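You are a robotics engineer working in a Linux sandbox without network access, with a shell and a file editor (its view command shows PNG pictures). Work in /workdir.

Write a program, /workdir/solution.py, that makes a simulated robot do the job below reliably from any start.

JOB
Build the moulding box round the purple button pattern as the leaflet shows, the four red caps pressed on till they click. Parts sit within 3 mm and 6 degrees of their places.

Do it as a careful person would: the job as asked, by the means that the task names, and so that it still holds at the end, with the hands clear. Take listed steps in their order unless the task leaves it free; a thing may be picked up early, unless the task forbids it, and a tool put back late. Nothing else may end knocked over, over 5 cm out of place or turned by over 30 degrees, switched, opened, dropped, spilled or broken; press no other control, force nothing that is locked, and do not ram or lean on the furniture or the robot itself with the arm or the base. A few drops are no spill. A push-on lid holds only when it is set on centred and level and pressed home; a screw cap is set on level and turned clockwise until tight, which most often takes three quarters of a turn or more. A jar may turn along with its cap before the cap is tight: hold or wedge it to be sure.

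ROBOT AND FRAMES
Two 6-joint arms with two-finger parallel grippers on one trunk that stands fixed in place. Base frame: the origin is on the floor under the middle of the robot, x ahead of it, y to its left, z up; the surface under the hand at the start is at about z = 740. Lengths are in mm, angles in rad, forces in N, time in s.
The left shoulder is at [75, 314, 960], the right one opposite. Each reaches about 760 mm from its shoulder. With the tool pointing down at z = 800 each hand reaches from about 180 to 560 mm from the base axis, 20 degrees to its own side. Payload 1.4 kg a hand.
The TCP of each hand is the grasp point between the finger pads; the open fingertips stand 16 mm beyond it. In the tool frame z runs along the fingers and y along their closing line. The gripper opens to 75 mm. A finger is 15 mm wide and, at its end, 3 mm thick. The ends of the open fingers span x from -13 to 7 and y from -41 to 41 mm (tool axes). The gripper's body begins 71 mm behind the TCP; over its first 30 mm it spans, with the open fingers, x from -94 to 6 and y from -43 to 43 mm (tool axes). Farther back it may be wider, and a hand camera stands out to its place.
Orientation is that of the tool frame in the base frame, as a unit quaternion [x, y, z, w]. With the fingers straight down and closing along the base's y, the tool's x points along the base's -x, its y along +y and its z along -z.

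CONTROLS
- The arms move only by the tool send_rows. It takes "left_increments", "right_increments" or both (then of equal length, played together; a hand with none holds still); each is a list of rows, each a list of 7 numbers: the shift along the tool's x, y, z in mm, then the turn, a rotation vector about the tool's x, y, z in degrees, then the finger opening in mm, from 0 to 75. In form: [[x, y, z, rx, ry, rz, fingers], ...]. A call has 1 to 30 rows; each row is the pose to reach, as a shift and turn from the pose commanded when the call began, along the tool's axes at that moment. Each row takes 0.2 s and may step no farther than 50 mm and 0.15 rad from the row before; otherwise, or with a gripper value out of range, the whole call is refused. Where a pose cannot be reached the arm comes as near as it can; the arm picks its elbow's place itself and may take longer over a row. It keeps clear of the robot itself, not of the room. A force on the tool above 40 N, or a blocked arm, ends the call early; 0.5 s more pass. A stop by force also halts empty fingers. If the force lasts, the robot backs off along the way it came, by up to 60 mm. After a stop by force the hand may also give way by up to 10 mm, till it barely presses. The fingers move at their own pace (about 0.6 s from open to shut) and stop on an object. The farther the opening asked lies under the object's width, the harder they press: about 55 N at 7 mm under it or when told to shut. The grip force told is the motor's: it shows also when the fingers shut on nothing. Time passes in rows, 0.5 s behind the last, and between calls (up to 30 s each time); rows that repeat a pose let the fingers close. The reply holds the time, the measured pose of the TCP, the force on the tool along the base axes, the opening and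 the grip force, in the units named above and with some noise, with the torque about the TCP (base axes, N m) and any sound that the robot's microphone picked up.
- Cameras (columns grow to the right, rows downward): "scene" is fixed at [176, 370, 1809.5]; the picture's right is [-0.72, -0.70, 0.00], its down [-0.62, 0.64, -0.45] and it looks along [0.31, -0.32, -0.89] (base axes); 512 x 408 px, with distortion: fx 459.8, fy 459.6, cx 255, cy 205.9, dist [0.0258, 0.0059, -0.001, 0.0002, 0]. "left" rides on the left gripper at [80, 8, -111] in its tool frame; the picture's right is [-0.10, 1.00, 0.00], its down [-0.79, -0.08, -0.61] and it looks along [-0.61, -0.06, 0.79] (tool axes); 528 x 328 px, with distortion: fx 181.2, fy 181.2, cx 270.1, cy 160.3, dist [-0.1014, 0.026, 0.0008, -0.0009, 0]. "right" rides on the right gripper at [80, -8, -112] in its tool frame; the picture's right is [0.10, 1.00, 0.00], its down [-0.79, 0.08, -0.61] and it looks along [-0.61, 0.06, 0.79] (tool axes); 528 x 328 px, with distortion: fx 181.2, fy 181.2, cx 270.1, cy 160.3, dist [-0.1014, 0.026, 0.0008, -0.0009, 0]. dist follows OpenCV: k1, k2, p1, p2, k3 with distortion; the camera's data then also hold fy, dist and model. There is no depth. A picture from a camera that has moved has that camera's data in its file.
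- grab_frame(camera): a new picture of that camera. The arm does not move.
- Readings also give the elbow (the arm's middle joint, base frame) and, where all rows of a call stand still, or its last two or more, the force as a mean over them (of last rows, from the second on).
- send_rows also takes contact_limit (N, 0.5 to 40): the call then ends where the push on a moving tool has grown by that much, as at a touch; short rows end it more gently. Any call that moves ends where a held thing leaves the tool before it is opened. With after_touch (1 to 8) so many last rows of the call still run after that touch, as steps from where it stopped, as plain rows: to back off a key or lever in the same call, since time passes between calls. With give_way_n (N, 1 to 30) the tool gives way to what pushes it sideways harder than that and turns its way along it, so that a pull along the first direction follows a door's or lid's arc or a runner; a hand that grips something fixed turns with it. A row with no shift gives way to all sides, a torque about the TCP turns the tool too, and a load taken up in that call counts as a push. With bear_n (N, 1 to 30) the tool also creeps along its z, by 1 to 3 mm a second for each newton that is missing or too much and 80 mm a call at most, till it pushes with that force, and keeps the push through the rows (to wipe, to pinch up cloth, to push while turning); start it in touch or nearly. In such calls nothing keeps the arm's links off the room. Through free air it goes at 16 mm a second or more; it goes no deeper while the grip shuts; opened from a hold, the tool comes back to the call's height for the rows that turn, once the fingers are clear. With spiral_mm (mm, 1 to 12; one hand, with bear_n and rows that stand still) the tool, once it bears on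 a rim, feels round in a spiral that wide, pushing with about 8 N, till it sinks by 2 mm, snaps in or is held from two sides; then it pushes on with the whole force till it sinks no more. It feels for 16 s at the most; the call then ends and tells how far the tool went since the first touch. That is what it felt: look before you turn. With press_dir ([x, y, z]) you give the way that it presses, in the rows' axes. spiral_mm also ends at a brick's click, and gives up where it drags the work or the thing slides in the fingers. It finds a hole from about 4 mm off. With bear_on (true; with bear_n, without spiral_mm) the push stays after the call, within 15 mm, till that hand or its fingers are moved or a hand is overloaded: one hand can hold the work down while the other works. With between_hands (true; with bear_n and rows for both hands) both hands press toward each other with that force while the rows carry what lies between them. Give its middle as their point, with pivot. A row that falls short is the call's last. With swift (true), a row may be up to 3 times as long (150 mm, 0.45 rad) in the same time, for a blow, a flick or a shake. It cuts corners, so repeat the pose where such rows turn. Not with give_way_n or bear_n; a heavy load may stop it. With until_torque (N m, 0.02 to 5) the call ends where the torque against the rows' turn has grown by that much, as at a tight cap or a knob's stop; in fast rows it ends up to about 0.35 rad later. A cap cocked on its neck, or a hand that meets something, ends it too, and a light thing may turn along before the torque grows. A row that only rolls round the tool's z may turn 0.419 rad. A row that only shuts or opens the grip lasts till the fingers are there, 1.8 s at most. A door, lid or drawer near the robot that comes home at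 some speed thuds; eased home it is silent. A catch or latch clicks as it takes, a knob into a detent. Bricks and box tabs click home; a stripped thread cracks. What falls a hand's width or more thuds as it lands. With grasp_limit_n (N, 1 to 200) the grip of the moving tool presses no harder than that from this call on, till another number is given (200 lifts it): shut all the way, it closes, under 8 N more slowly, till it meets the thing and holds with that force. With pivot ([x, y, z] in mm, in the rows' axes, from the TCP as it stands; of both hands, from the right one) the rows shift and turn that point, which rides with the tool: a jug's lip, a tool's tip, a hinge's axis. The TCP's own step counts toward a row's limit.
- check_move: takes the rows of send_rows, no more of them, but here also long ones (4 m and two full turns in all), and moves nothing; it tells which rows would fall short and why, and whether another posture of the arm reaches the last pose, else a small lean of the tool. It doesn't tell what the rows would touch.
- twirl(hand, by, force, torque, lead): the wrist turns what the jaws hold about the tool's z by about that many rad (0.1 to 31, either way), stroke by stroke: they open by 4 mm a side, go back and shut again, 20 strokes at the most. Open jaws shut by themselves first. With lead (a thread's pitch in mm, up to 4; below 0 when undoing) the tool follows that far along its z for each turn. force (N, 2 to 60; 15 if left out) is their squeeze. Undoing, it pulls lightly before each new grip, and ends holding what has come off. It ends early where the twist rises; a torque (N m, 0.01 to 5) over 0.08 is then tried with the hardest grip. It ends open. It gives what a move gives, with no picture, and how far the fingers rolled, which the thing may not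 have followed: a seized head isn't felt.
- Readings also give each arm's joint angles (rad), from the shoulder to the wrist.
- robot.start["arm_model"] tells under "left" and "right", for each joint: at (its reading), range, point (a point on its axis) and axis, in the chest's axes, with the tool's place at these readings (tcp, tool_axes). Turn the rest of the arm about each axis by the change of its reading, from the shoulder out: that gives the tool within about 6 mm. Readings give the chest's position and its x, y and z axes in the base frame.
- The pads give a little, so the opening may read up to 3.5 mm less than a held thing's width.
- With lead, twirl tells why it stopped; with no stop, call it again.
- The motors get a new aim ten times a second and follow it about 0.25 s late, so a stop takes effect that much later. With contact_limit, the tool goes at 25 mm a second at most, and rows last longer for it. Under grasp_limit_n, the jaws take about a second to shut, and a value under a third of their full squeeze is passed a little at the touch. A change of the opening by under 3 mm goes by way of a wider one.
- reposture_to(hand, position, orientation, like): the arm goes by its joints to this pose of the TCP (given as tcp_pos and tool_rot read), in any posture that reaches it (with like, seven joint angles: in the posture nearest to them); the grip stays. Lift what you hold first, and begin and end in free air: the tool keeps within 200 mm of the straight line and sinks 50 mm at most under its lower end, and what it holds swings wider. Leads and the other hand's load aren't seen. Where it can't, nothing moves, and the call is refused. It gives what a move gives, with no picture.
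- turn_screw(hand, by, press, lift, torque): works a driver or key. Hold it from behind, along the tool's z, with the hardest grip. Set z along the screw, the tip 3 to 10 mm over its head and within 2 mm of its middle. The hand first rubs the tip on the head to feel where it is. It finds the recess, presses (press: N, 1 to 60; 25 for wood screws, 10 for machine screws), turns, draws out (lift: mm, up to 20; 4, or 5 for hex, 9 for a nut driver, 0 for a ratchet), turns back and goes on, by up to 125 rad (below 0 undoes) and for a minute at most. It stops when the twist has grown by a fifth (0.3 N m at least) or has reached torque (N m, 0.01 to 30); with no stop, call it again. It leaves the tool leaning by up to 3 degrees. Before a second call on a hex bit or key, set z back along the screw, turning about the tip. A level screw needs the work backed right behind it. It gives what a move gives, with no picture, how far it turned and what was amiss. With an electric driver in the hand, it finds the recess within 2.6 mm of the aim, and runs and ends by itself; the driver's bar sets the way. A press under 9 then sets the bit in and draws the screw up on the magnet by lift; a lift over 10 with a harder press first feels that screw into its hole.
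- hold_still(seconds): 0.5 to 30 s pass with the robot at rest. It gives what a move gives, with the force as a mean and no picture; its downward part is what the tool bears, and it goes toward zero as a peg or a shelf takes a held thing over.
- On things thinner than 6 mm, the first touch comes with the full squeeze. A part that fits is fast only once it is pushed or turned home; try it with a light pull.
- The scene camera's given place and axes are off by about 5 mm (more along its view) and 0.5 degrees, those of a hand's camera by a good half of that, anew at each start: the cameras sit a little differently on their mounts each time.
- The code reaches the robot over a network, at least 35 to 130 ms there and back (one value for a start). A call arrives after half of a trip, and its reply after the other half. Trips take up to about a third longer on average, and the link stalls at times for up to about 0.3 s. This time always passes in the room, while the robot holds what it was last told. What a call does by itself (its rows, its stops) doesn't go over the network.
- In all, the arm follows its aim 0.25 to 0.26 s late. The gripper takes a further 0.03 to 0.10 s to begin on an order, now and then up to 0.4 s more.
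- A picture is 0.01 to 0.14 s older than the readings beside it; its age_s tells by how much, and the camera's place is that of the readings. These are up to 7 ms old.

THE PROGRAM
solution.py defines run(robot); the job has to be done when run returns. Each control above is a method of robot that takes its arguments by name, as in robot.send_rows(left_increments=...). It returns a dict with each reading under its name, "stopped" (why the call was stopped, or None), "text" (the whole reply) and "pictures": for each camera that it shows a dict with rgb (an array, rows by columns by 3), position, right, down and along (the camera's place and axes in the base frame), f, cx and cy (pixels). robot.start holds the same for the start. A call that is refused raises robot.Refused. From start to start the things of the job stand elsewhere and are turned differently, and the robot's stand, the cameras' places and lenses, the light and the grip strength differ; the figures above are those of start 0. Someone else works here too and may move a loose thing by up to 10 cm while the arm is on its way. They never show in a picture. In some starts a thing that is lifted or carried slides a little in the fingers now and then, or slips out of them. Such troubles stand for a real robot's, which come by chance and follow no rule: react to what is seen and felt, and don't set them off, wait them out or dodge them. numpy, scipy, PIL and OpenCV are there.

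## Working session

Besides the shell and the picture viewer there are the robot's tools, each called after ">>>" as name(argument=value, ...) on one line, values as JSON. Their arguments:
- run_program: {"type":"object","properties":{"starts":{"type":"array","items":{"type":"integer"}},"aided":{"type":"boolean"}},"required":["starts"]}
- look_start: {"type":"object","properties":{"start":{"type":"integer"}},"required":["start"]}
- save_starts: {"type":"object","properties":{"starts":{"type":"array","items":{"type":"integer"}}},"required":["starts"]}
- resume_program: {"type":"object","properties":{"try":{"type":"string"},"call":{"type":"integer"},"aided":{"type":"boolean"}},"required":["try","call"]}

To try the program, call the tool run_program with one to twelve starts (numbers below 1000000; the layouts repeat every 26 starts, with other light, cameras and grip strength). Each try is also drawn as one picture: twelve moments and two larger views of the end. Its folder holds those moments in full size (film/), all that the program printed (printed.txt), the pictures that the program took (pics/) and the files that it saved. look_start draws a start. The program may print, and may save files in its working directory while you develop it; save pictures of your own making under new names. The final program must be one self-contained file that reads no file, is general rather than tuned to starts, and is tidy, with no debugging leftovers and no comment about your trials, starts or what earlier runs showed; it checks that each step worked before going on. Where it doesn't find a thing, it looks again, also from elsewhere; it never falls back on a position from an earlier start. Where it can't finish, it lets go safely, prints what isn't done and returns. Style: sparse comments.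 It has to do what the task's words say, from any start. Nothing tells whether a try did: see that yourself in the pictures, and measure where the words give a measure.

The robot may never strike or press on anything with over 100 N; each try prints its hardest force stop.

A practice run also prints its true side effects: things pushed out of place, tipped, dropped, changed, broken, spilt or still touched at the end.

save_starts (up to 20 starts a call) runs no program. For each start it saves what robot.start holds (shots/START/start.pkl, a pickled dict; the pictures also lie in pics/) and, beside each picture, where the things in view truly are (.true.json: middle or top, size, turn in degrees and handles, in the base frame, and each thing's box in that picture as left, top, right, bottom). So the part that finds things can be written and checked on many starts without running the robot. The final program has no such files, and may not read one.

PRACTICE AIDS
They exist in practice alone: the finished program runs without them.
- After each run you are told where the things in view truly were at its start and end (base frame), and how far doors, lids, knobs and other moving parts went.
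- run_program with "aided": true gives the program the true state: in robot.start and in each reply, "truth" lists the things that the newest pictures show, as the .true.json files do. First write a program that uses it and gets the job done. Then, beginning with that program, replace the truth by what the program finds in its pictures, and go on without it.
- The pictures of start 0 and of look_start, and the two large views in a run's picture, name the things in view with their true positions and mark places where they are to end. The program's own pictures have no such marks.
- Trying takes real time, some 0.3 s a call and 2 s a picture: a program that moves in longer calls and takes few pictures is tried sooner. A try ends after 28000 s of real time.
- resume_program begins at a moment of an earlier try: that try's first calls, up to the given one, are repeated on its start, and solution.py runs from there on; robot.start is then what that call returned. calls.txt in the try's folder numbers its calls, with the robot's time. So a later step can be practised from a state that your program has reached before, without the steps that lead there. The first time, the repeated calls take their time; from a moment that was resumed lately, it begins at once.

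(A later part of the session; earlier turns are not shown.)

```bash
cd /workdir; cat src/9_job.py
```

```text
# ---------------------------------------------------------------- the job

STEPS = ([("pattern", frame((0, 0, POCKET), turn(Z, -90)))]
         + [("cone", frame((x, y, PLATE))) for x, y in PEGS]
         + [("notched wall", frame((x, 0, PLATE), turn(Z, 90))) for x in (52, -52)]
         + [("short wall", frame((0, y, PLATE))) for y in (-68, 68)]
         + [("cap", frame((x, y, POST))) for x, y in POSTS]
         + [("bridge", frame((0, 0, PLATE + NOTCH - 4.6))), ("pin", frame((0, 0, POCKET + 16)))])
# Where to feel for a seat: mm along and across the camera's line of sight, and degrees about the vertical.
PECKS = {True: [(0, 0, 0), (0, 0, 0), (1.5, 0, 0), (-1.5, 0, 0), (0, 1.2, 0), (0, -1.2, 0)],
         False: [(0, 0, 0), (0, 0.8, 0), (0, -0.8, 0), (0, 0, 0.9), (0, 0, -0.9), (1.7, 0, 0), (-1.7, 0, 0)]}


def tolerances(shift, degrees):
    return np.r_[np.ones(3) * shift, np.ones(3) * np.radians(degrees)]


def squeezed(kind, in_hand, grasp):
    """The part's pose in the tool's frame once the jaws have centred and aligned it."""
    axis = unit(in_hand[1, :3] * [1, 1, 0]) if kind.round else grasp[:3, 1]
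    centre = apply(in_hand @ grasp, PINCH)
    return pivoted(centre, np.r_[0, -centre[1], 0, rotvec(swing(in_hand[:3, :3] @ axis, Y))]) @ in_hand


def gripped(kind, in_hand, width):
    """Whether jaws so wide can hold the part in this pose: they reach it, and the hand isn't in it."""
    hand = apply(inverse(in_hand), hand_points(round(width + 6))[0])
    return kind.padded(inverse(in_hand), width, 1) > 0 and kind.shape.clearance(hand, 9).min() > -1


def misfit(kind, pose, seat):
    """How far a part is from its seat: sideways and upward in mm, and in degrees."""
    offset = apply(pose, kind.middle) - apply(seat, kind.middle)
    turned = min(norm(gap(pose, seat @ spin)[3:]) for spin in kind.spins)
    return np.array([norm(offset[:2]), offset[2], angle(pose[:3, 2], Z) if kind.round else math.degrees(turned)])


def apart(a, b, points):
    """How far the points lie from each other at most under two poses."""
    return np.linalg.norm(apply(a, points) - apply(b, points), axis=1).max()


class Job(Cell):
    def roomy(self, arm, tool, width, ground, extras):
        """The widest of these openings at which the fingers have room."""
        openings = [min(width + extra, 75) for extra in extras]
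        return next((w for w in openings if room_cost(arm, tool[None], w, ground)[0] < 1), openings[-1])

    def gauge(self, arm, picture):
        """Measure how the held part sits between the jaws, and whether it has slid in them."""
        kind, tool, R = arm.held.kind, picture.tool, twice(picture.tool[:3, :3])
        body, firm = Body(kind.shape, tool @ arm.anchor, True), 0.4 if kind.round else 0.8
        view = (picture, [body], self.bench.bodies() + picture.robot[:1])

        def fit(shift, degrees, slide=0 * Z, *searches):
            slide = np.r_[slide @ tool[:3, :3] * [1, 0, 1], 0, 0, 0]
            spread = spread_of((shift, 0.25, shift), (firm, degrees, firm)) + np.outer(slide, slide)
            return Fit([view], apply(tool, PINCH), R @ spread @ R.T, (3, 2, 2), searches)

        best = fit(0.7, 0.6)
        note('gauge', best.quality, best.support, best.count, deg(best.nudge))  #dbg
        if best.support < 0.85:
            options = [fit(1.5, 5, 4 * Z, NARROW), fit(5, 14, 8 * Z, WIDE, NARROW)]
            if best.support < 0.6 and not kind.round:
                options.append(fit(1.5, 3, 12 * body.pose[:3, 0], WIDE, NARROW))
            slid = max(options, key=lambda option: option.support)
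            note('  wide', slid.quality, slid.support, slid.count, deg(slid.nudge))  #dbg
            in_hand = inverse(tool) @ slid.motion @ body.pose
            clear = slid.support > max(best.support + 0.1, 0.65) and slid.quality > 0.55
            if clear and gripped(kind, in_hand, arm.held_width) and slid.refutes(best):
                note('SLID', deg(slid.nudge))  #dbg
                best, arm.anchor = slid, in_hand
        if best.quality > 0.55:
            arm.in_hand = inverse(tool) @ best.motion @ body.pose
        keep(picture, arm, self.bench)  #dbg

    def fetch(self, route):
        """Take the route's part. The arm that holds it, or None if things have turned out to lie otherwise."""
        part, kind, bench = route.part, route.kind, self.bench
        _, arm, planned, index = route.first_grasp()
        (grasp, width, _, slant), expected = (column[index] for column in route.grasps), part.pose
        twisted = not kind.round and abs(planned[:3, 1] @ np.cross((expected @ grasp)[:3, 1], Z)) > 0.25
        opening = 75 if twisted else self.roomy(arm, planned, width, route.ground, (18, 14, 10, 7))
        tips = apply(planned, hand_points(round(opening))[0])[:, 2].min()
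        rise = max(apply(expected, kind.points)[:, 2].max() - tips + 14, 20)
        note('FETCH', kind.name, arm.side, _, part.middle, 'lean', angle(planned[:3, 2], -Z), 'opening', opening, 'rise', rise)  #dbg
        if not self.move(arm, shifted(planned, rise * Z), opening):
            arm.barred.append((planned, 30))
            return None
        picture = self.look(arm)
        if picture.fitted:
            bench.review(picture)
        if not part.sure or not bench.locate(part, picture):
            arm.barred.append((planned, 2))
            part.sure = False
            return None

        def aim():
            return part.pose @ inverse(expected) @ planned if apart(part.pose, expected, kind.points) < 6 else None

        tool, tolerance, off = aim(), tolerances(1.5, 2.5) if slant > 5 else tolerances(1.1, 1.5), np.inf
        if tool is None:
            return None
        arm.settle(shifted(tool, rise * Z), PINCH, tolerances((2.5, 2.5, 6), 4), tries=2)
        for _ in range(3 * arm.lower(tool, -2.5, pace=6)):
            arm.settle(tool, PINCH, tolerance, tries=6)
            tool = aim() if bench.locate(part, self.look(arm), 1.5) else None
            off = np.inf if tool is None else np.abs(arm.errors(tool, PINCH, tolerance)[0]).max()
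            if off < 1.3 or tool is None:
                break
        if off < 2.5:
            arm.rest(0)
            arm.send([arm.command])
        note('shut', off, arm.opening, width)  #dbg
        if not arm.grips(width):
            arm.barred.append((planned, 4))
            part.sure = False
            arm.rest(opening)
            arm.follow(arm.column(arm.tool(), rise))
            return None
        arm.held, arm.held_width, part.relief = part, width, part.relief if part.upright else ()
        arm.in_hand = squeezed(kind, inverse(arm.tool()) @ part.pose, grasp)
        bench.parts.remove(part)
        picture = self.look(arm, touching=True)
        arm.in_hand = arm.anchor = squeezed(kind, inverse(picture.tool) @ part.pose, grasp)
        self.gauge(arm, picture)
        arm.follow(arm.column(arm.tool(), 30))
        self.gauge(arm, self.look(arm))
        return arm

    def hand_over(self, giver, tool, grasp, width):
        """Hold the part out for the other arm to take with this grasp. The arm that then holds it."""
        taker, part, kind = self.other(giver), giver.held, giver.held.kind
        note('HANDOVER', giver.side, width)  #dbg
        self.move(giver, tool)
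        giver.rest()
        picture = self.look(giver)
        self.gauge(giver, picture)
        offered, off = Part(kind, picture.tool @ giver.in_hand), np.inf
        if taker.travel(offered.pose @ grasp @ frame(-60 * Z), self.bench.ground(), width + 20):
            for back, searches in ((25, (NARROW,)), (0, ()), (0, ())):
                picture = self.look(taker)
                others = self.bench.bodies() + picture.robot + giver.bodies()[:1]
                self.bench.measure(offered, [(picture, others)], spread_of(2, 1), searches)
                goal = offered.pose @ grasp @ frame(-back * Z)
                if norm(gap(goal, taker.tool())[:3]) > 8 and not taker.slide(goal):
                    break
                off = taker.settle(goal, PINCH, tolerances(1.2, 2), tries=5) + back
        if off < 3:
            taker.rest(0)
            taker.send([taker.command])
        note('shut', off, taker.opening, width)  #dbg
        holder, other = (taker, giver) if taker.grips(width) else (giver, taker)
        if holder is taker:
            taker.in_hand = taker.anchor = squeezed(kind, inverse(taker.tool()) @ offered.pose, grasp)
            taker.held, taker.held_width, giver.held = part, width, None
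        else:
            giver.barred.append((tool, 6))
        other.rest(other.opening + 12 if holder is taker else width + 20)
        other.slide(other.tool() @ frame(-50 * Z))
        self.park(other)
        holder.synced = False
        self.gauge(holder, self.look(holder))
        return holder

    def align(self, arm, goal, above, tolerance):
        """Hover with the held part where the shoulder will bring it to a pose. False if it can't get near."""
        for _ in range(4):
            self.gauge(arm, self.look(arm))
            tool, foot = goal @ inverse(arm.in_hand), arm.in_hand[:3, 3]
            error = arm.errors(tool, foot, tolerance, above)[0]
            note('ALIGN', deg(error * tolerance))  #dbg
            if np.abs(error).max() < 1.3:
                break
            if arm.settle(tool, foot, tolerance, above) > 8:
                return False
        return True

    def feel(self, arm, mouth):
        """How far the held part is off a pose, sideways and below it, while it may be touching."""
        arm.rest()
        picture = self.look(arm, touching=True)
        self.gauge(arm, picture)
        off = gap(picture.tool @ arm.in_hand, mouth)
        note('FEEL', deg(off), 'read', gap(arm.tool() @ arm.in_hand, mouth)[:3])  #dbg
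        return norm(off[:2]), -off[2]

    def press_on(self, arm, mouth):
        """Press a cap till it clicks. Without a click, a light pull tells whether it is fast."""
        for force in range(8, 25, 4):
            if not arm.snapped:
                arm.press(arm.in_hand[:3, 3], [force - 3, force])
        arm.rest()
        if not arm.snapped:
            arm.follow(arm.column(arm.tool(), 9), gently=True)
        return arm.snapped or self.feel(arm, mouth)[1] > 4

    def sink(self, arm, goal):
        """Let a part that has entered its seat down as far as the goal."""
        arm.lower(goal @ inverse(arm.in_hand), 3)
        for _ in range(3):
            if self.feel(arm, goal)[1] > -2:
                break
            arm.wiggle(arm.in_hand[:3, 3], 8)
        if arm.held.kind.name == "pin":  # the bridge has play and goes along with it
            self.align(arm, shifted(goal, 2 * Z), None, tolerances((0.6, 0.6, 2.5), (2, 2, 20)))

    def insert(self, arm, goal, depth):
        """Let the held part into an opening that begins so far above the goal. False if it didn't go in."""
        kind, mouth, planned = arm.held.kind, shifted(goal, depth * Z), arm.in_hand
        tolerance = tolerances((0.35, 0.35, 4.5), (2.5, 2.5, 20) if kind.round else (1.5, 1.5, 0.3))
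        along = unit((goal @ inverse(planned) @ arm.mount - goal)[:3, 3] * [1, 1, 0])
        arm.snapped, play = False, 3.5 if racked(kind, goal) is None else 12
        arc = arm.slopes(planned[:3, 3])[:, 1]
        lead = -3 * arc[0] / arc[2] * X * (kind.name == "bridge")  # its feet pass the walls before it enters the notches
        for a, b, twist in PECKS[kind.round]:
            if apart(inverse(arm.in_hand), inverse(planned), BULK) > 14:
                return False
            aim = nudged(mouth, np.r_[lead + a * along + b * np.cross(Z, along), math.radians(twist) * Z])
            arm.lower(shifted(aim, 7 * Z) @ inverse(arm.in_hand))
            if not self.align(arm, aim, 7, tolerance):
                break
            foot = arm.in_hand[:3, 3]
            arm.plunge(foot, apply(arm.tool(), foot)[2] - mouth[2, 3] + min(depth, 7) + 1)
            note('PECK', a, b, twist, 'read', gap(arm.tool() @ arm.in_hand, mouth)[:3])  #dbg
            if mouth[2, 3] - apply(arm.tool(), foot)[2] < min(depth - 0.5, 5.5):
                arm.wiggle(foot, 6)
            aside, sunk = self.feel(arm, mouth)
            if arm.snapped or aside < play and sunk > min(depth - 1.8, 3.8):
                if depth > 8:
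                    self.sink(arm, goal)
                if kind.name != "cap" or self.press_on(arm, mouth):
                    return True
            arm.follow(arm.column(arm.tool(), 15 + max(sunk, 0)), gently=True)
        arm.barred.append((goal @ inverse(planned), 5))
        return False

    def set_down(self, arm, goal):
        self.align(arm, shifted(goal, 10 * Z), 4, tolerances((1, 1, 4), (1.5, 1.5, 5)))
        arm.lower(goal @ inverse(arm.in_hand), 2)

    def let_go(self, arm):
        part, tool = arm.held, arm.tool()
        opening = self.roomy(arm, tool, arm.held_width, self.bench.ground(), (14, 10, 7, 5))
        part.put(tool @ arm.in_hand)
        arm.held = None
        self.bench.parts.append(part)
        arm.rest(opening)
        arm.follow(arm.column(arm.tool(), 40), gently=True)

    def deliver(self, arm, route):
        """Bring the held part to its seat, or to where it is to wait."""
        part, kind = route.part, route.kind
        for attempt in itertools.count():
            cost, tool, final = route.release(arm, inverse(arm.in_hand), arm.held_width)
            if cost > Route.DEAR and not kind.round and attempt < 4:
                passed, *meeting = route.handover(arm, inverse(arm.in_hand), arm.held_width)
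                if passed < cost:
                    arm = self.hand_over(arm, *meeting)
                    continue
            goal = tool @ arm.in_hand
            rim = route.seat[2, 3] + kind.entry if final else -np.inf if racked(kind, goal) is None else RAIL
            depth = max(rim - apply(goal, kind.points)[:, 2].min(), 0)
            note('DELIVER', final, goal[:3, 3], 'tilt', angle(goal[:3, 2], Z), 'lean', angle(tool[:3, 2], -Z), 'depth', depth)  #dbg
            planned = arm.in_hand
            arrived = self.move(arm, shifted(tool, (depth + 18) * Z))
            self.gauge(arm, self.look(arm))
            if not arrived:
                arm.barred.append((tool, 30))
            if attempt < 6 and (not arrived or apart(inverse(arm.in_hand), inverse(planned), BULK) > 14):
                continue
            if depth == 0 or attempt > 6:
                self.set_down(arm, goal)
                break
            if self.insert(arm, goal, depth):
                break
            if final and apart(inverse(arm.in_hand), inverse(planned), BULK) < 14:
                route = Route(self.arms, part, route.ground, route.seat, regrasp=True)
        self.let_go(arm)
        if final:
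            self.check(arm, part, route.seat)
        else:
            part.pose = settled(kind, part.pose, self.bench.ground(part))
            part.sure = self.bench.locate(part, self.look(arm))

    def check(self, arm, part, seat):
        """Count the part as seated if the hand's camera shows it so."""
        kind, bench, released = part.kind, self.bench, part.pose
        nominal = min((seat @ spin for spin in kind.spins), key=lambda T: norm(gap(T, released)[3:]))
        pictures = [self.look(arm)]
        for second in (False, True):
            sightings, options = [bench.sighting(part, picture) for picture in pictures], []
            for start, searches in ((nominal, ()), (nominal, (NARROW,)), (released, (NARROW,))):
                part.pose = start
                fit = bench.measure(part, sightings, spread_of((1, 1, 3), 3), searches)
                options.append((fit.quality + fit.support + 0.12 * (not searches), len(options), part.pose, fit))
            part.pose, fit = max(options)[2:]
            bench.read_relief(part, pictures[-1])
            off = misfit(kind, part.pose, seat)
            note('CHECK', kind.name, fit.quality, fit.support, fit.count, off, deg(fit.nudge), np.array([o[0] for o in options]))  #dbg
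            good = (np.abs(off) < (2.3, 2.0, 5 if kind.round else 3.5)).all()
            if good and fit.quality > 0.55 and fit.support > 0.5 or arm.snapped and kind.name == "cap":
                part.seat, part.pose = seat, part.pose if good else nominal
                return
            if not second:
                pictures += filter(None, [self.view(arm, apply(seat, kind.middle), 200, part, unlike=pictures)])
        note('UNSEATED')  #dbg
        part.fell = True
        if fit.quality > 0.6:
            part.sightings, part.sure = sightings, True

    def loose(self, name):
        """The loose parts of a kind, looked for afresh if none is known or a fallen one is missing."""
        parts = [part for part in self.bench.parts if part.kind.name == name and part.seat is None]
        missing = [part for part in parts if part.pose is None]
        if missing == parts or any(part.fell for part in missing):
            self.search(missing[0])
        elif any(part.pose is None for part in self.bench.parts):
            self.bench.discover([self.overview()])
        if all(part.pose is None for part in parts):
            raise Trouble(f"no loose {name} was found")
        return [part for part in parts if part.pose is not None]

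    def recover(self):
        """Find the part that has slipped out of the fingers."""
        for arm in self.arms:
            if arm.held:
                part, place, arm.held = Part(arm.held.kind, fell=True), apply(arm.tool(), PINCH), None
                note('DROPPED', part.kind.name, place)  #dbg
                self.bench.parts.append(part)
                arm.follow(arm.column(arm.tool(), 40))
                self.search(part, place)

    def dislodge(self, part):
        """Look anew at a part that no grasp gets at; if that hasn't helped, push it with the shut fingers first."""
        shove = best_shove(self.arms, part, self.bench.ground(part)) if part.sure and part.leniency else None
        part.leniency = 1.5 if shove else min(part.leniency + 1.5 * part.sure, 4)
        if shove:
            arm, tools, pose = shove
            note('SHOVE', arm.side, part.middle, '->', apply(pose, part.kind.middle), tools[0][:3, 3], tools[-1][:3, 3], 'lean', angle(tools[0][:3, 2], -Z))  #dbg
            if self.move(arm, shifted(tools[0], 25 * Z), 0):
                self.look(arm)
                arm.settle(shifted(tools[0], 25 * Z), PINCH, tolerances((2, 2, 6), 4), tries=3)
                arm.lower(tools[0])
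                self.look(arm, touching=True)
                arm.settle(tools[0], PINCH, tolerances((2.5, 2.5, 1), 4), tries=4)
                arm.slide(tools[-1])
                arm.slide(shifted(tools[-2], 8 * Z))
                arm.follow(arm.column(arm.tool(), 30))
                part.put(None)
                return self.search(part, apply(pose, part.kind.middle))
        self.study(part)

    def filled(self, seat):
        return any(part.seat is seat for part in self.bench.parts)

    def fill(self, name, seat):
        for arm in self.arms:
            arm.barred.clear()
        for attempt in range(24):
            parts = self.loose(name)
            parts = [part for part in parts if part.fell and over_base(part.middle, 50)] or parts
            route = next_route(self.arms, self.bench, parts, seat)
            try:
                if route is None:
                    note('NO ROUTE', parts[0].middle)  #dbg
                    self.dislodge(parts[attempt % len(parts)])
                elif not route.part.sure:
                    self.study(route.part)
                elif arm := self.fetch(route):
                    self.deliver(arm, route)
            except Dropped:
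                self.recover()
            if self.filled(seat):
                return
        raise Trouble(f"the {name} would not go into its place")

    def inspect(self):
        """Look at the finished box from both sides; what shows out of its place no longer counts as seated."""
        pictures = list(filter(None, [self.view(arm, (0, 0, 45), 230, width=75) for arm in self.arms]))
        for part in self.bench.standing() if pictures else ():
            fit = self.bench.measure(part, [self.bench.sighting(part, p) for p in pictures], spread_of((1, 1, 1.5), 2))
            off = misfit(part.kind, part.pose, part.seat)
            pro, con = sum(self.bench.shows(picture, part) for picture in pictures)
            note('INSPECT', part.kind.name, fit.quality, fit.count, off, pro, con)  #dbg
            shifted_since = fit.quality > 0.6 and fit.count > 30 and (np.abs(off) > (4.5, 3.5, 12)).any()
            if shifted_since or con > 0.6 and con > 3 * pro:
                part.seat = None

    def build(self):
        self.orient()
        self.survey()
        for name, seat in STEPS:
            note('=====', name); checkpoint(self)  #dbg
            self.fill(name, seat)
        self.inspect()

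    def leave(self):
        """Put down what is still held, and take both hands out of the way."""
        for arm in self.arms:
            if arm.held:
                try:
                    self.deliver(arm, Route(self.arms, arm.held, self.bench.ground()))
                except Dropped:
                    arm.held = None
        for arm in self.arms if self.oriented else ():
            self.park(arm)


@logged  #dbg
def run(robot):
    job = Job(robot)
    for stage in (job.build, job.leave):
        try:
            stage()
        except Exception as error:
            note(traceback.format_exc())  #dbg
            print("Stopped:", error)
    missing = [name for name, seat in STEPS if not job.filled(seat)]
    print("Not done: " + ", ".join(missing) if missing else "The moulding box is built.")
```

```bash
cd /workdir; cat src/7_cell.py src/5_bench.py; sh w/build.sh
```

```text
# ---------------------------------------------------------------- looking round

class Cell:
    """The robot at its bench."""

    SURVEY = {"left": [(-20, 40), (30, 245), (-150, 130), (-120, 310)],
              "right": [(-20, -40), (70, -290), (-150, -120), (-130, -330)]}

    def __init__(self, robot):
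        self.robot, self.bench = robot, Bench()
        self.arms = [Arm(robot, side) for side in SIDES]
        self.oriented, self.scene_pose = False, None

    def other(self, arm):
        return self.arms[arm is self.arms[0]]

    def home(self, arm):
        """A posture beside the bench, out of the other arm's and the scene camera's way."""
        sign = 1 if arm.side == "left" else -1
        return arm.kin.solve(frame((215, sign * 520, 975), tool_down(sign * 35)))

    def park(self, arm):
        if norm(arm.q - self.home(arm)) > 0.15:
            arm.travel(arm.tool(self.home(arm)), self.bench.ground())
        arm.synced = False  # a stop of the other arm would reset this one's command too

    def move(self, arm, pose, width=None):
        self.park(self.other(arm))
        return arm.travel(pose, self.bench.ground(), width)

    def scene(self):
        return Picture(self.robot.grab_frame(camera="scene")["pictures"]["scene"])

    def overview(self):
        """A picture from the scene camera, fitted to the bench; None while the arms have always hidden too much of it."""
        picture = self.scene()
        picture.robot = [body for arm in self.arms for body in arm.bodies(True)]
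        for arm in self.arms:
            if self.scene_pose is None:
                picture.pose = arm.calibration.stand @ picture.read
                fit = self.bench.register(picture, spread_of(8, 1.5))
                note('scene', fit.quality, fit.count)  #dbg
                if fit.quality > 0.75 and fit.count > 100:
                    self.scene_pose = inverse(fit.motion) @ picture.pose
        if self.scene_pose is None:
            return None
        picture.pose = self.scene_pose
        picture.rebalance(self.bench.white_balance(picture, np.ones(3)))
        return picture

    def orient(self):
        """Find the base in the scene camera's picture, else in the hands'."""
        for arm in self.arms:
            arm.follow(np.linspace(arm.q, self.home(arm), 10)[1:])
            arm.repose(self.home(arm))
        scene = self.scene()
        for picture in itertools.chain([scene], map(self.glance, self.arms)):
            picture.pose = inverse(find_base(picture)) @ picture.read
            swivel = np.r_[np.cross(Z, picture.pose[:3, 3]), Z] * 0.05
            spread = spread_of((10, 10, 6), 0.5 if picture is scene else 4) + np.outer(swivel, swivel)
            fit = self.bench.register(picture, spread)
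            if fit.quality > 0.45:
                break
        else:
            raise Trouble("the base was not found")
        for arm in self.arms:
            arm.calibration.stand = inverse(fit.motion) @ picture.pose @ inverse(picture.read)
        self.oriented = True

    def glance(self, arm):
        """A hand camera's picture of the bench from high up, before anything is known."""
        sign = 1 if arm.side == "left" else -1
        arm.follow(np.linspace(arm.q, arm.kin.solve(frame((400, sign * 190, 1030), tool_down(-sign * 15, 30))), 16)[1:])
        return arm.shoot()

    def look(self, arm, touching=False):
        """A picture from the hand, fitted to the bench. With the hand free it also improves the arm's calibration."""
        picture = arm.shoot()
        picture.pose, spread = arm.calibration.expect(arm.q, arm.way)
        picture.robot = arm.bodies()
        at_base = over_base(arm.tool()[:3, 3], 5) and arm.tool()[2, 3] < 180
        fit = self.bench.register(picture, spread + touching * spread_of(1.2, 0.5), at_base)
        picture.fitted = fit.quality > 0.55 and fit.count > 30
        if not picture.fitted:
            note('  unfitted', fit.quality, fit.count)  #dbg
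            fit = self.bench.register(picture, spread + spread_of(4, 1.5))
            picture.fitted = fit.quality > 0.65 and fit.count > 50
            arm.calibration.spread[-6:, -6:] += spread_of(4, 1.5) * (picture.fitted and not touching)
        if picture.fitted:
            correction = inverse(fit.motion)
            if not touching:
                arm.calibration.update(gap(correction @ picture.pose, picture.pose), fit.spread)
            picture.pose, picture.robot = correction @ picture.pose, [body.moved(correction) for body in picture.robot]
            arm.balance = self.bench.white_balance(picture, arm.balance)
            picture.rebalance(arm.balance)
        picture.tool = picture.pose @ inverse(arm.mount)
        note('look', arm.side, 'q', fit.quality, fit.count, deg(fit.nudge), 'sd', deg(np.sqrt(fit.spread.diagonal()))); keep(picture, arm, self.bench)  #dbg
        return picture

    def vantage(self, arm, target, distance, part, unlike):
        """A pose from which the hand's camera sees the target past the fingers, and not as some earlier pictures did."""
        ground, shoulder = self.bench.ground(), apply(arm.calibration.stand, arm.kin.base)
        choices = np.array(list(itertools.product(range(-60, 61, 20), range(-10, 51, 10), (1, 1.25, 1.6))))
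        sight = unit([-0.33, 0, 0.94])
        poses = np.array([frame(target, tool_down(heading(target - shoulder) + off, lean))
                          @ frame(-arm.mount[:3, 3] - sight * distance * far) for off, lean, far in choices])
        slack = arm.kin.slack(arm.rough_joints(poses))
        points = placed(poses, arm.points())
        room = ground.clearance(points).min(1)
        cost = np.abs(choices - [0, 10, 1]) @ [0.01, 0.02, 2] + np.maximum(0.3 - slack, 0) * 10 + (24 - room) / 4
        cost += 100 * ((slack < 0.12) | (room < 12) | (apply(inverse(arm.calibration.stand), points)[..., 0].min(1) < 120))
        eyes = (poses @ arm.mount)[:, :3, 3]
        line = target + (eyes - target)[:, None] * np.linspace(0.05, 0.6, 40)[:, None]
        cost += 5 * (self.bench.ground(part).clearance(line).min(1) < 2)
        for picture in unlike:
            cost += 4 * np.maximum(unit(eyes - target) @ unit(picture.pose[:3, 3] - target) - 0.8, 0) / 0.2
        return poses[cost.argmin()] if cost.min() < 100 else None

    def view(self, arm, target, distance, part=None, width=None, unlike=()):
        """A fitted picture of a place, or None."""
        pose = self.vantage(arm, np.array(target, float), distance, part, unlike)
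        if pose is None:
            return None
        self.move(arm, pose, width)
        picture = self.look(arm)
        return picture if picture.fitted else None

    def survey(self):
        """Calibrate both arms and find the loose parts."""
        pictures = []
        for arm in self.arms:
            for target, width in zip(self.SURVEY[arm.side], (75, 40, 8, 24)):
                picture = self.view(arm, (*target, 10), 300, width=width)
                if picture:
                    arm.fit_fingers(picture, self.bench.bodies())
                    pictures.append(picture)
        self.park(self.arms[1])
        walls = self.bench.standing()
        self.bench.discover(pictures + [self.overview()])
        for wall in walls:
            self.bench.identify(wall, [wall.pose], pictures)

    def nearest_first(self, place):
        return sorted(self.arms, key=lambda arm: norm(apply(arm.calibration.stand, arm.kin.base) - place))

    def study(self, part):
        """Look closely at a part from two sides, to learn how it lies."""
        pictures, distance = [], 150 + part.kind.radius
        note('STUDY', part.kind.name, part.middle)  #dbg
        for arm, farther in itertools.product(self.nearest_first(part.middle), (0, 0, 70)):
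            if len(pictures) < 2:
                pictures += filter(None, [self.view(arm, part.middle, distance + farther, part, 75, pictures)])
        if pictures:
            self.bench.reconsider(part, pictures)
        part.sure = part.pose is not None

    def views(self, place=None):
        """Pictures of a place, then of the whole bench from above and from ever nearer."""
        for arm in () if place is None else self.nearest_first(place):
            yield self.view(arm, np.r_[place[:2] + RNG.normal(size=2) * 8, 10], 200, width=75)
        for arm in self.arms:
            self.park(arm)
        yield self.overview()
        for distance, arm in itertools.product((280, 220, 180), self.arms):
            for target in self.SURVEY[arm.side]:
                yield self.view(arm, np.r_[target + RNG.normal(size=2) * 40, 10], distance, width=75)

    def search(self, part, place=None):
        """Look for a missing part until it shows, and bears a close look."""
        for picture in self.views(place):
            self.bench.discover([picture])
            if part.pose is not None:
                self.study(part)
            if part.pose is not None:
                return


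# ---------------------------------------------------------------- the bench

class Part:
    """A part's pose, the pictures that have shown it there, and whether that is enough to grasp it by."""

    def __init__(self, kind, pose=None, fell=False):
        self.kind, self.fell, self.seat, self.relief = kind, fell, None, ()
        self.leniency = 0.0  # mm of their usual room that the fingers may do without to get at it
        self.put(pose)

    def put(self, pose):
        self.pose, self.sightings, self.sure = pose, [], False

    @property
    def middle(self):
        return apply(self.pose, self.kind.middle)

    @property
    def upright(self):
        return self.pose[2, 2] > 0.8

    def body(self, marked=False):
        return Body(self.kind.shape, self.pose, marked)


def varied(kind, pose, nudges):
    """The pose nudged about the part's middle in several ways."""
    motions = np.tile(np.eye(4), (len(nudges), 1, 1))
    middle = apply(pose, kind.middle)
    motions[:, :3, :3] = Rotation.from_rotvec(nudges[:, 3:]).as_matrix()
    motions[:, :3, 3] = middle + nudges[:, :3] - motions[:, :3, :3] @ middle
    return motions @ pose


def dropped(kind, poses, ground):
    poses = poses.copy()
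    poses[..., 2, 3] += ground.lift(placed(poses, kind.points))
    return poses


def settled(kind, pose, ground):
    """The pose in which the part comes to rest if it may tip but not slide."""
    a = np.arange(16) * math.pi / 8
    tips = np.vstack([np.zeros(6), np.c_[np.zeros((16, 3)), np.cos(a), np.sin(a), 0 * a]])
    for degrees in (5, 2, 0.7):
        for _ in range(9):
            options = dropped(kind, varied(kind, pose, tips * math.radians(degrees)), ground)
            best = np.argmin(options[:, 2, :3] @ kind.middle + options[:, 2, 3] + 0.01 * tips.any(1))
            pose = options[best]
            if best == 0:
                break
    up = pose[:3, np.abs(pose[2, :3]).argmax()]
    if angle(up, Z * up[2]) < 1.3:
        pose = dropped(kind, varied(kind, pose, np.r_[0, 0, 0, rotvec(swing(up, Z * up[2]))][None])[0], ground)
    return pose


def racked(kind, pose):
    """The pose squared up in the rack that the part stands in; None if it stands in none."""
    for (x, _), spin in itertools.product(RAILS, kind.spins) if kind.name in RACKS else ():
        rack = frame((x, np.clip(pose[1, 3], RACK_Y - 95, RACK_Y + 95), 0), turn(Z, 90)) @ spin
        if norm(gap(pose, rack)[:3]) < 5 and norm(gap(pose, rack)[3:]) < 0.2:
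            return rack
    return None


def over_base(place, margin=0):
    return bool((np.abs(place[:2]) < np.add((85, 100), margin)).all())


def find_base(picture):
    """A rough frame of the base in the robot's, from the colours of the plate, the racked walls and the board."""
    light, board = picture.features[..., 0], picture.coloured("board")
    blue = np.clip((np.median(picture.warm) - picture.warm - 0.25) * 3, 0, 1)
    white = np.clip((light - cv2.GaussianBlur(light, (0, 0), 25)) * 4, -1, 1)
    around = [(x, y, 0) for x in range(-180, 120, 30) for y in range(-350, 351, 50) if abs(x) > 100 or abs(y) > 110]
    clues = [(blue, 3.0, [(x, RACK_Y + y, 38) for x, _ in RAILS for y in range(-40, 41, 16)]),
             (white, 1.0, [(x, y, PLATE) for x in range(-75, 76, 25) for y in range(-90, 91, 30)]),
             (-white, 0.7, [(x, y, 55) for x, y in POSTS]), (board, 1.0, around)]
    places = np.array(list(itertools.product(range(360, 760, 10), range(-300, 301, 10), [BENCH_LEVEL])))
    images = [cv2.GaussianBlur(image, (0, 0), 2) for image, _, _ in clues]
    options = []
    for degrees in range(-24, 25, 6):
        score = np.full(len(places), -abs(degrees) / 200)
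        for image, (_, weight, points) in zip(images, clues):
            uv = picture.pixels(places[:, None] + np.array(points) @ turn(Z, degrees).T)
            score += weight * (sample(image, uv) * picture.inside(uv)).mean(1)
        options.append((score.max(), degrees, score.argmax()))
    _, degrees, best = max(options)
    return frame(places[best], turn(Z, degrees))


class Bench:
    """What is known of the things on the bench."""

    def __init__(self):
        counts = {"pattern": 1, "cone": 2, "cap": 4, "bridge": 1, "pin": 1}
        self.parts = [Part(KINDS[name]) for name, count in counts.items() for _ in range(count)]
        self.parts += [Part(KINDS[name], frame((x, RACK_Y, 0), turn(Z, 90))) for name in RACKS for x in RACKS[name]]
        self.fixture = Ground([Body(BOARD), Body(BASE)])

    def standing(self, *skip):
        return [part for part in self.parts if part.pose is not None and part not in skip]

    def bodies(self, *skip):
        return [Body(BOARD), Body(BASE)] + [part.body() for part in self.standing(*skip)]

    def ground(self, *skip):
        return Ground([part.body() for part in self.standing(*skip)], self.fixture)

    def register(self, picture, spread, base_only=False):
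        """Fit the picture's camera to the board and the base."""
        bodies = self.bodies()
        bodies[0].marked, bodies[1].marked = not base_only, True
        doubt = 180 * math.sqrt(spread[3:, 3:].trace() + spread[:3, :3].trace() / max(picture.pose[2, 3], 150) ** 2)
        doubt *= picture.focal[0] / 180
        searches = (WIDE, NARROW) if doubt > 6 else (NARROW,) if doubt > 2.5 else ()
        return Fit([(picture, bodies, picture.robot)], picture.pose[:3, 3], spread, (4, 3, 2)[not searches:], searches)

    def white_balance(self, picture, before):
        """Gains that give the board its known colour, if enough of it shows."""
        uv = picture.grid(16).reshape(-1, 2)
        _, body, stuff, _ = cast(picture.pose[:3, 3], picture.rays(uv), self.bodies() + picture.robot)
        seen = sample(picture.raw, uv)[(body >= 0) & (stuff == STUFF.index("board"))]
        seen = seen[(seen.max(1) < 250) & (seen.min(1) > 25)]
        if len(seen) < 25:
            return before
        gains = np.array(COLOURS["board"]) / np.median(seen / seen.sum(1, keepdims=True), axis=0)
        return gains / gains.mean()

    def patches(self, part, place, pictures):
        others = self.bodies(part)
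        return [Patch(p, part.kind, place, others) for p in pictures if p.inside(p.pixels(place), -10)]

    def shows(self, picture, part):
        """Shares of the part's silhouette in which the picture has its colour, and has not."""
        return sum((patch.tally(part.pose) for patch in self.patches(part, part.middle, [picture])), np.zeros(2))

    def blobs(self, picture, kind):
        """Pixels in the middle of spots of a part's colour that nothing known accounts for."""
        bodies = self.bodies() + picture.robot
        mask = np.uint8(picture.coloured(kind.colour))
        if kind.colour == "grey":
            stuff, light = picture.stuff(bodies), picture.features[..., 0]
            dark = np.uint8(light < cv2.medianBlur(np.uint8(light * 36), 51) / 36 - 0.12)
            tinted, pale = (cv2.erode(np.uint8(made_of(stuff, *names)), np.ones((7, 7)))
                            for names in (("board", "wood", "blue", "purple"), ("table", "plate")))
            mask = cv2.morphologyEx(mask & (tinted | pale & dark), cv2.MORPH_OPEN, np.ones((3, 3)))
        _, labels, stats, _ = cv2.connectedComponentsWithStats(mask)
        for label in 1 + np.argsort(-stats[1:, 4])[:40]:
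            uv = RNG.permutation(np.argwhere(labels == label))[:50, ::-1].astype(float)
            eye, rays = picture.pose[:3, 3], picture.rays(uv)
            depth, body, stuff, _ = cast(eye, rays, bodies)
            new = (body >= 0) & ~made_of(stuff, kind.colour, "paper", "finger")
            if new.mean() > 0.3:
                behind = np.median(eye + rays[new] * depth[new, None], axis=0)
                area = stats[label, 4] * new.mean() / np.linalg.norm(picture.slopes(behind), 2) ** 2
                if area > 0.2 * kind.radius ** 2 and behind[0] < 300 and abs(behind[1]) < 600:
                    yield uv[new].mean(0), min(max(behind[2], 0), PLATE)

    def guesses(self, part, picture, uv, level, pictures):
        """The resting poses near a spot that match the silhouettes in all pictures, best first."""
        kind, ground, options = part.kind, self.ground(part), []
        steady = kind.name in ("pattern", "bridge") and not part.fell
        for rest in kind.rests[:1] if steady else kind.rests:
            height = -((kind.points - kind.middle) @ rest[2]).min()
            place = picture.on_level(uv, level + height)
            patches = self.patches(part, place, pictures)
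            if not patches:
                continue
            spins = [0] if kind.round and abs(rest[2, 2]) > 0.9 else range(0, 360 if kind.round else 180, 15)
            atop = picture.on_level(uv, POST + height)
            poses = np.array([frame(at, turn(Z, a) @ rest) @ frame(-kind.middle)
                              for at in [place] + [atop] * over_base(atop) for a in spins])
            for rounds in range(7):
                poses = dropped(kind, poses, ground)
                poses = poses[np.argsort(-sum(patch.scores(poses) for patch in patches))[:3]]
                if rounds in (2, 4):
                    poses = np.array([settled(kind, pose, ground) for pose in poses])
                sigma = np.array([1, 1, 0, 0, 0, 0.7 / kind.radius]) * kind.radius / 3 * 0.6 ** rounds
                poses = np.vstack([varied(kind, pose, np.vstack([np.zeros(6), RNG.normal(size=(14, 6)) * sigma]))
                                   for pose in poses])
            pose = settled(kind, poses[0], ground)
            tallies = np.array([patch.tally(pose) for patch in patches])
            matches = tallies[:, 0].max() > 0.2 and tallies[:, 0].sum() > 2.5 * tallies[:, 1].sum()
            score = sum(patch.scores(pose[None])[0] for patch in patches)
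            options.append((matches * max(score, 0) * (1.15 if rest[2, 2] > 0.9 else 1), len(options), pose))
        best = max(options, default=[0])[0]
        poses = [pose for score, k, pose in sorted(options, reverse=True) if best > 0 and (score > 0.7 * best or k == 0)]
        lying = [pose for pose in poses if kind.round and abs(pose[2, 2]) < 0.5][:1]
        return poses + [settled(kind, varied(kind, pose, math.pi * np.eye(6)[5:])[0], ground) for pose in lying]

    def discover(self, pictures):
        """Look in these pictures for the parts whose places aren't known."""
        found, pictures = {}, list(filter(None, pictures))
        for picture, kind in itertools.product(pictures, KINDS.values()):
            missing = [part for part in self.parts if part.kind is kind and part.pose is None]
            for uv, level in self.blobs(picture, kind) if missing else ():
                poses = self.guesses(missing[0], picture, uv, level, pictures)
                if poses:
                    part = missing.pop(0)
                    part.put(poses[0])
                    part.relief, found[part] = (), poses
                    note('found', kind.name, part.middle, angle(poses[0][:3, 2], Z))  #dbg
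                    if not missing:
                        break
        for part, poses in found.items():
            self.identify(part, poses, pictures)

    def sighting(self, part, picture):
        """A picture with all else that stands in it."""
        return picture, self.bodies(part) + picture.robot

    def measure(self, part, sightings, spread, searches=()):
        """Fit the part's edges; its pose is taken over if they agree."""
        fit = Fit([(picture, [part.body(True)], others) for picture, others in sightings], part.middle, spread,
                  (4, 3, 2), searches)
        if fit.quality > 0.5:
            before, part.pose = part.pose, fit.motion @ part.pose
            if part.kind.round:
                part.pose[:3, :3] = swing(before[:3, 2], part.pose[:3, 2]) @ before[:3, :3]
        return fit

    def measure_resting(self, part, sightings, doubt, searches=()):
        """Fit a loose part in a pose in which it can rest."""
        rack = racked(part.kind, part.pose)
        if rack is not None:
            part.pose = rack
            return self.measure(part, sightings, spread_of((0.8, 1.5 * doubt, 0.3), (0.3, 1, 0.6)), searches)
        fit = self.measure(part, sightings, spread_of((doubt, doubt, 0.6), (2, 2, 2 * doubt)), searches)
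        rest = settled(part.kind, part.pose, self.ground(part))
        if fit.quality > 0.5 and angle(rest[:3, 2], part.pose[:3, 2]) < 5 and abs(rest[2, 3] - part.pose[2, 3]) < 3:
            part.pose, level = rest, np.abs(rest[2, :3]).max() > 0.9999
            fit = self.measure(part, sightings, spread_of((2, 2, 0.15 if level else 0.6), (0.3, 0.3, 3) if level else 2))
        return fit

    def identify(self, part, poses, pictures):
        """Of some guesses at a part's pose, take the one whose edges show best in the pictures."""
        part.put(poses[0])
        sightings = [self.sighting(part, p) for p in pictures if p.fitted and p.inside(p.pixels(part.middle), -10)]
        sightings = sorted(sightings, key=lambda s: len(Edges(s[0], [part.body(True)] + s[1]).uv))[-3:]
        options = []
        stages = [(3, (), True), (6, (WIDE, NARROW), True), (3, (NARROW, NARROW), False), (9, (WIDE, NARROW), True),
                  (8, (WIDE, NARROW), False)]
        for doubt, searches, resting in stages if len(sightings) > 1 else stages[:2 * len(sightings)]:
            for rank, pose in enumerate(poses):
                part.pose = pose
                if resting:
                    fit, odd = self.measure_resting(part, sightings, doubt, searches), 0.0
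                else:
                    fit = self.measure(part, sightings, spread_of(doubt, 15), searches)
                    lifts = [ground.lift(apply(part.pose, part.kind.points)) for ground in (self.fixture, self.ground(part))]
                    odd = 0.07 + 0.04 * max(lifts[0], -lifts[1], min(lifts[1], 2))
                showing = [s for s, share in zip(sightings, fit.shares) if share > 0.55]
                merit = fit.closeness * bool(showing) - 0.01 * (rank + doubt) - 0.08 * (part.pose[2, 2] < 0.7) - odd
                options.append((merit, len(options), part.pose, showing))
                note('  identify', part.kind.name, doubt, merit, np.array(fit.shares), part.middle, angle(part.pose[:3, 2], Z))  #dbg
            if max(options)[0] > 0.62:
                break
        part.put(poses[0])
        if options and max(options)[0] > 0.35:
            merit, _, part.pose, part.sightings = max(options)
            part.sure = len(part.sightings) > 1 and merit > 0.55 and part.upright
        elif options and part.kind.colour == "grey" and max(self.shows(p, part)[0] for p in pictures) < 0.35:
            part.put(None)  # a shadow

    def read_relief(self, part, picture):
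        """Turn the pattern end for end if its relief says so. One that has fallen and shows none lies face down."""
        if part.kind.name != "pattern" or abs(part.pose[2, 2]) < 0.8:
            return
        over = frame(2 * part.kind.middle, turn(X, 180))
        pose = part.pose if part.pose[2, 2] > 0 else part.pose @ over
        part.relief = np.r_[part.relief, relief_evidence(picture, pose)]
        note('relief', part.relief.sum(), len(part.relief), part.relief[-7:])  #dbg
        if part.fell and len(part.relief) > 9 and abs(part.relief.mean()) < 0.035:
            pose = pose @ over
        elif part.relief.sum() < 0:
            pose, part.relief = pose @ frame(R=turn(Z, 180)), -part.relief
        part.pose = pose

    def locate(self, part, picture, doubt=5.0):
        """Measure a part anew, with the earlier pictures unless it has shifted since. False if it isn't there."""
        before, sighting, options = part.pose, self.sighting(part, picture), []
        for earlier, searches in [(part.sightings[-2:], ())] + [([], (WIDE, NARROW)[doubt < 3:])] * 3:
            part.pose = before
            share = self.measure_resting(part, earlier + [sighting], doubt, searches).shares[-1]
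            options.append((share + 0.15 * (not searches), len(options), part.pose, earlier + [sighting]))
            note('locate', part.kind.name, len(earlier), share, deg(gap(part.pose, before)), part.middle, angle(part.pose[:3, 2], Z))  #dbg
            if max(options)[0] > 0.85:
                break
        if max(options)[0] > 0.68:
            part.pose, part.sightings = max(options)[2:]
            self.read_relief(part, picture)
            return True
        part.pose = before
        pro, con = self.shows(picture, part)
        note('  colour', pro, con)  #dbg
        return bool(part.sightings) and con < max(0.15, pro / 2)

    def gone(self, part, pictures):
        pro, con = np.mean([self.shows(picture, part) for picture in pictures], axis=0)
        return con > 0.4 and con > 2 * pro

    def review(self, picture):
        """Check the loose parts nearby against a new picture, and look in it for those that have been moved."""
        for part in self.standing():
            if part.seat is None and norm(part.middle - picture.pose[:3, 3]) < 400 and self.gone(part, [picture]):
                note('gone', part.kind.name, part.middle)  #dbg
                part.put(None)
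        self.discover([picture])

    def reconsider(self, part, pictures):
        """Take a part's pose afresh from close pictures of the place where it was."""
        place, level = part.middle, apply(part.pose, part.kind.points)[:, 2].min()
        poses = self.guesses(part, pictures[0], pictures[0].pixels(place), level, pictures)
        if not self.gone(part, pictures):
            poses.append(part.pose)
        if poses:
            self.identify(part, poses, pictures)
        else:
            part.put(None)
        self.discover(pictures)
2582 solution.py
```

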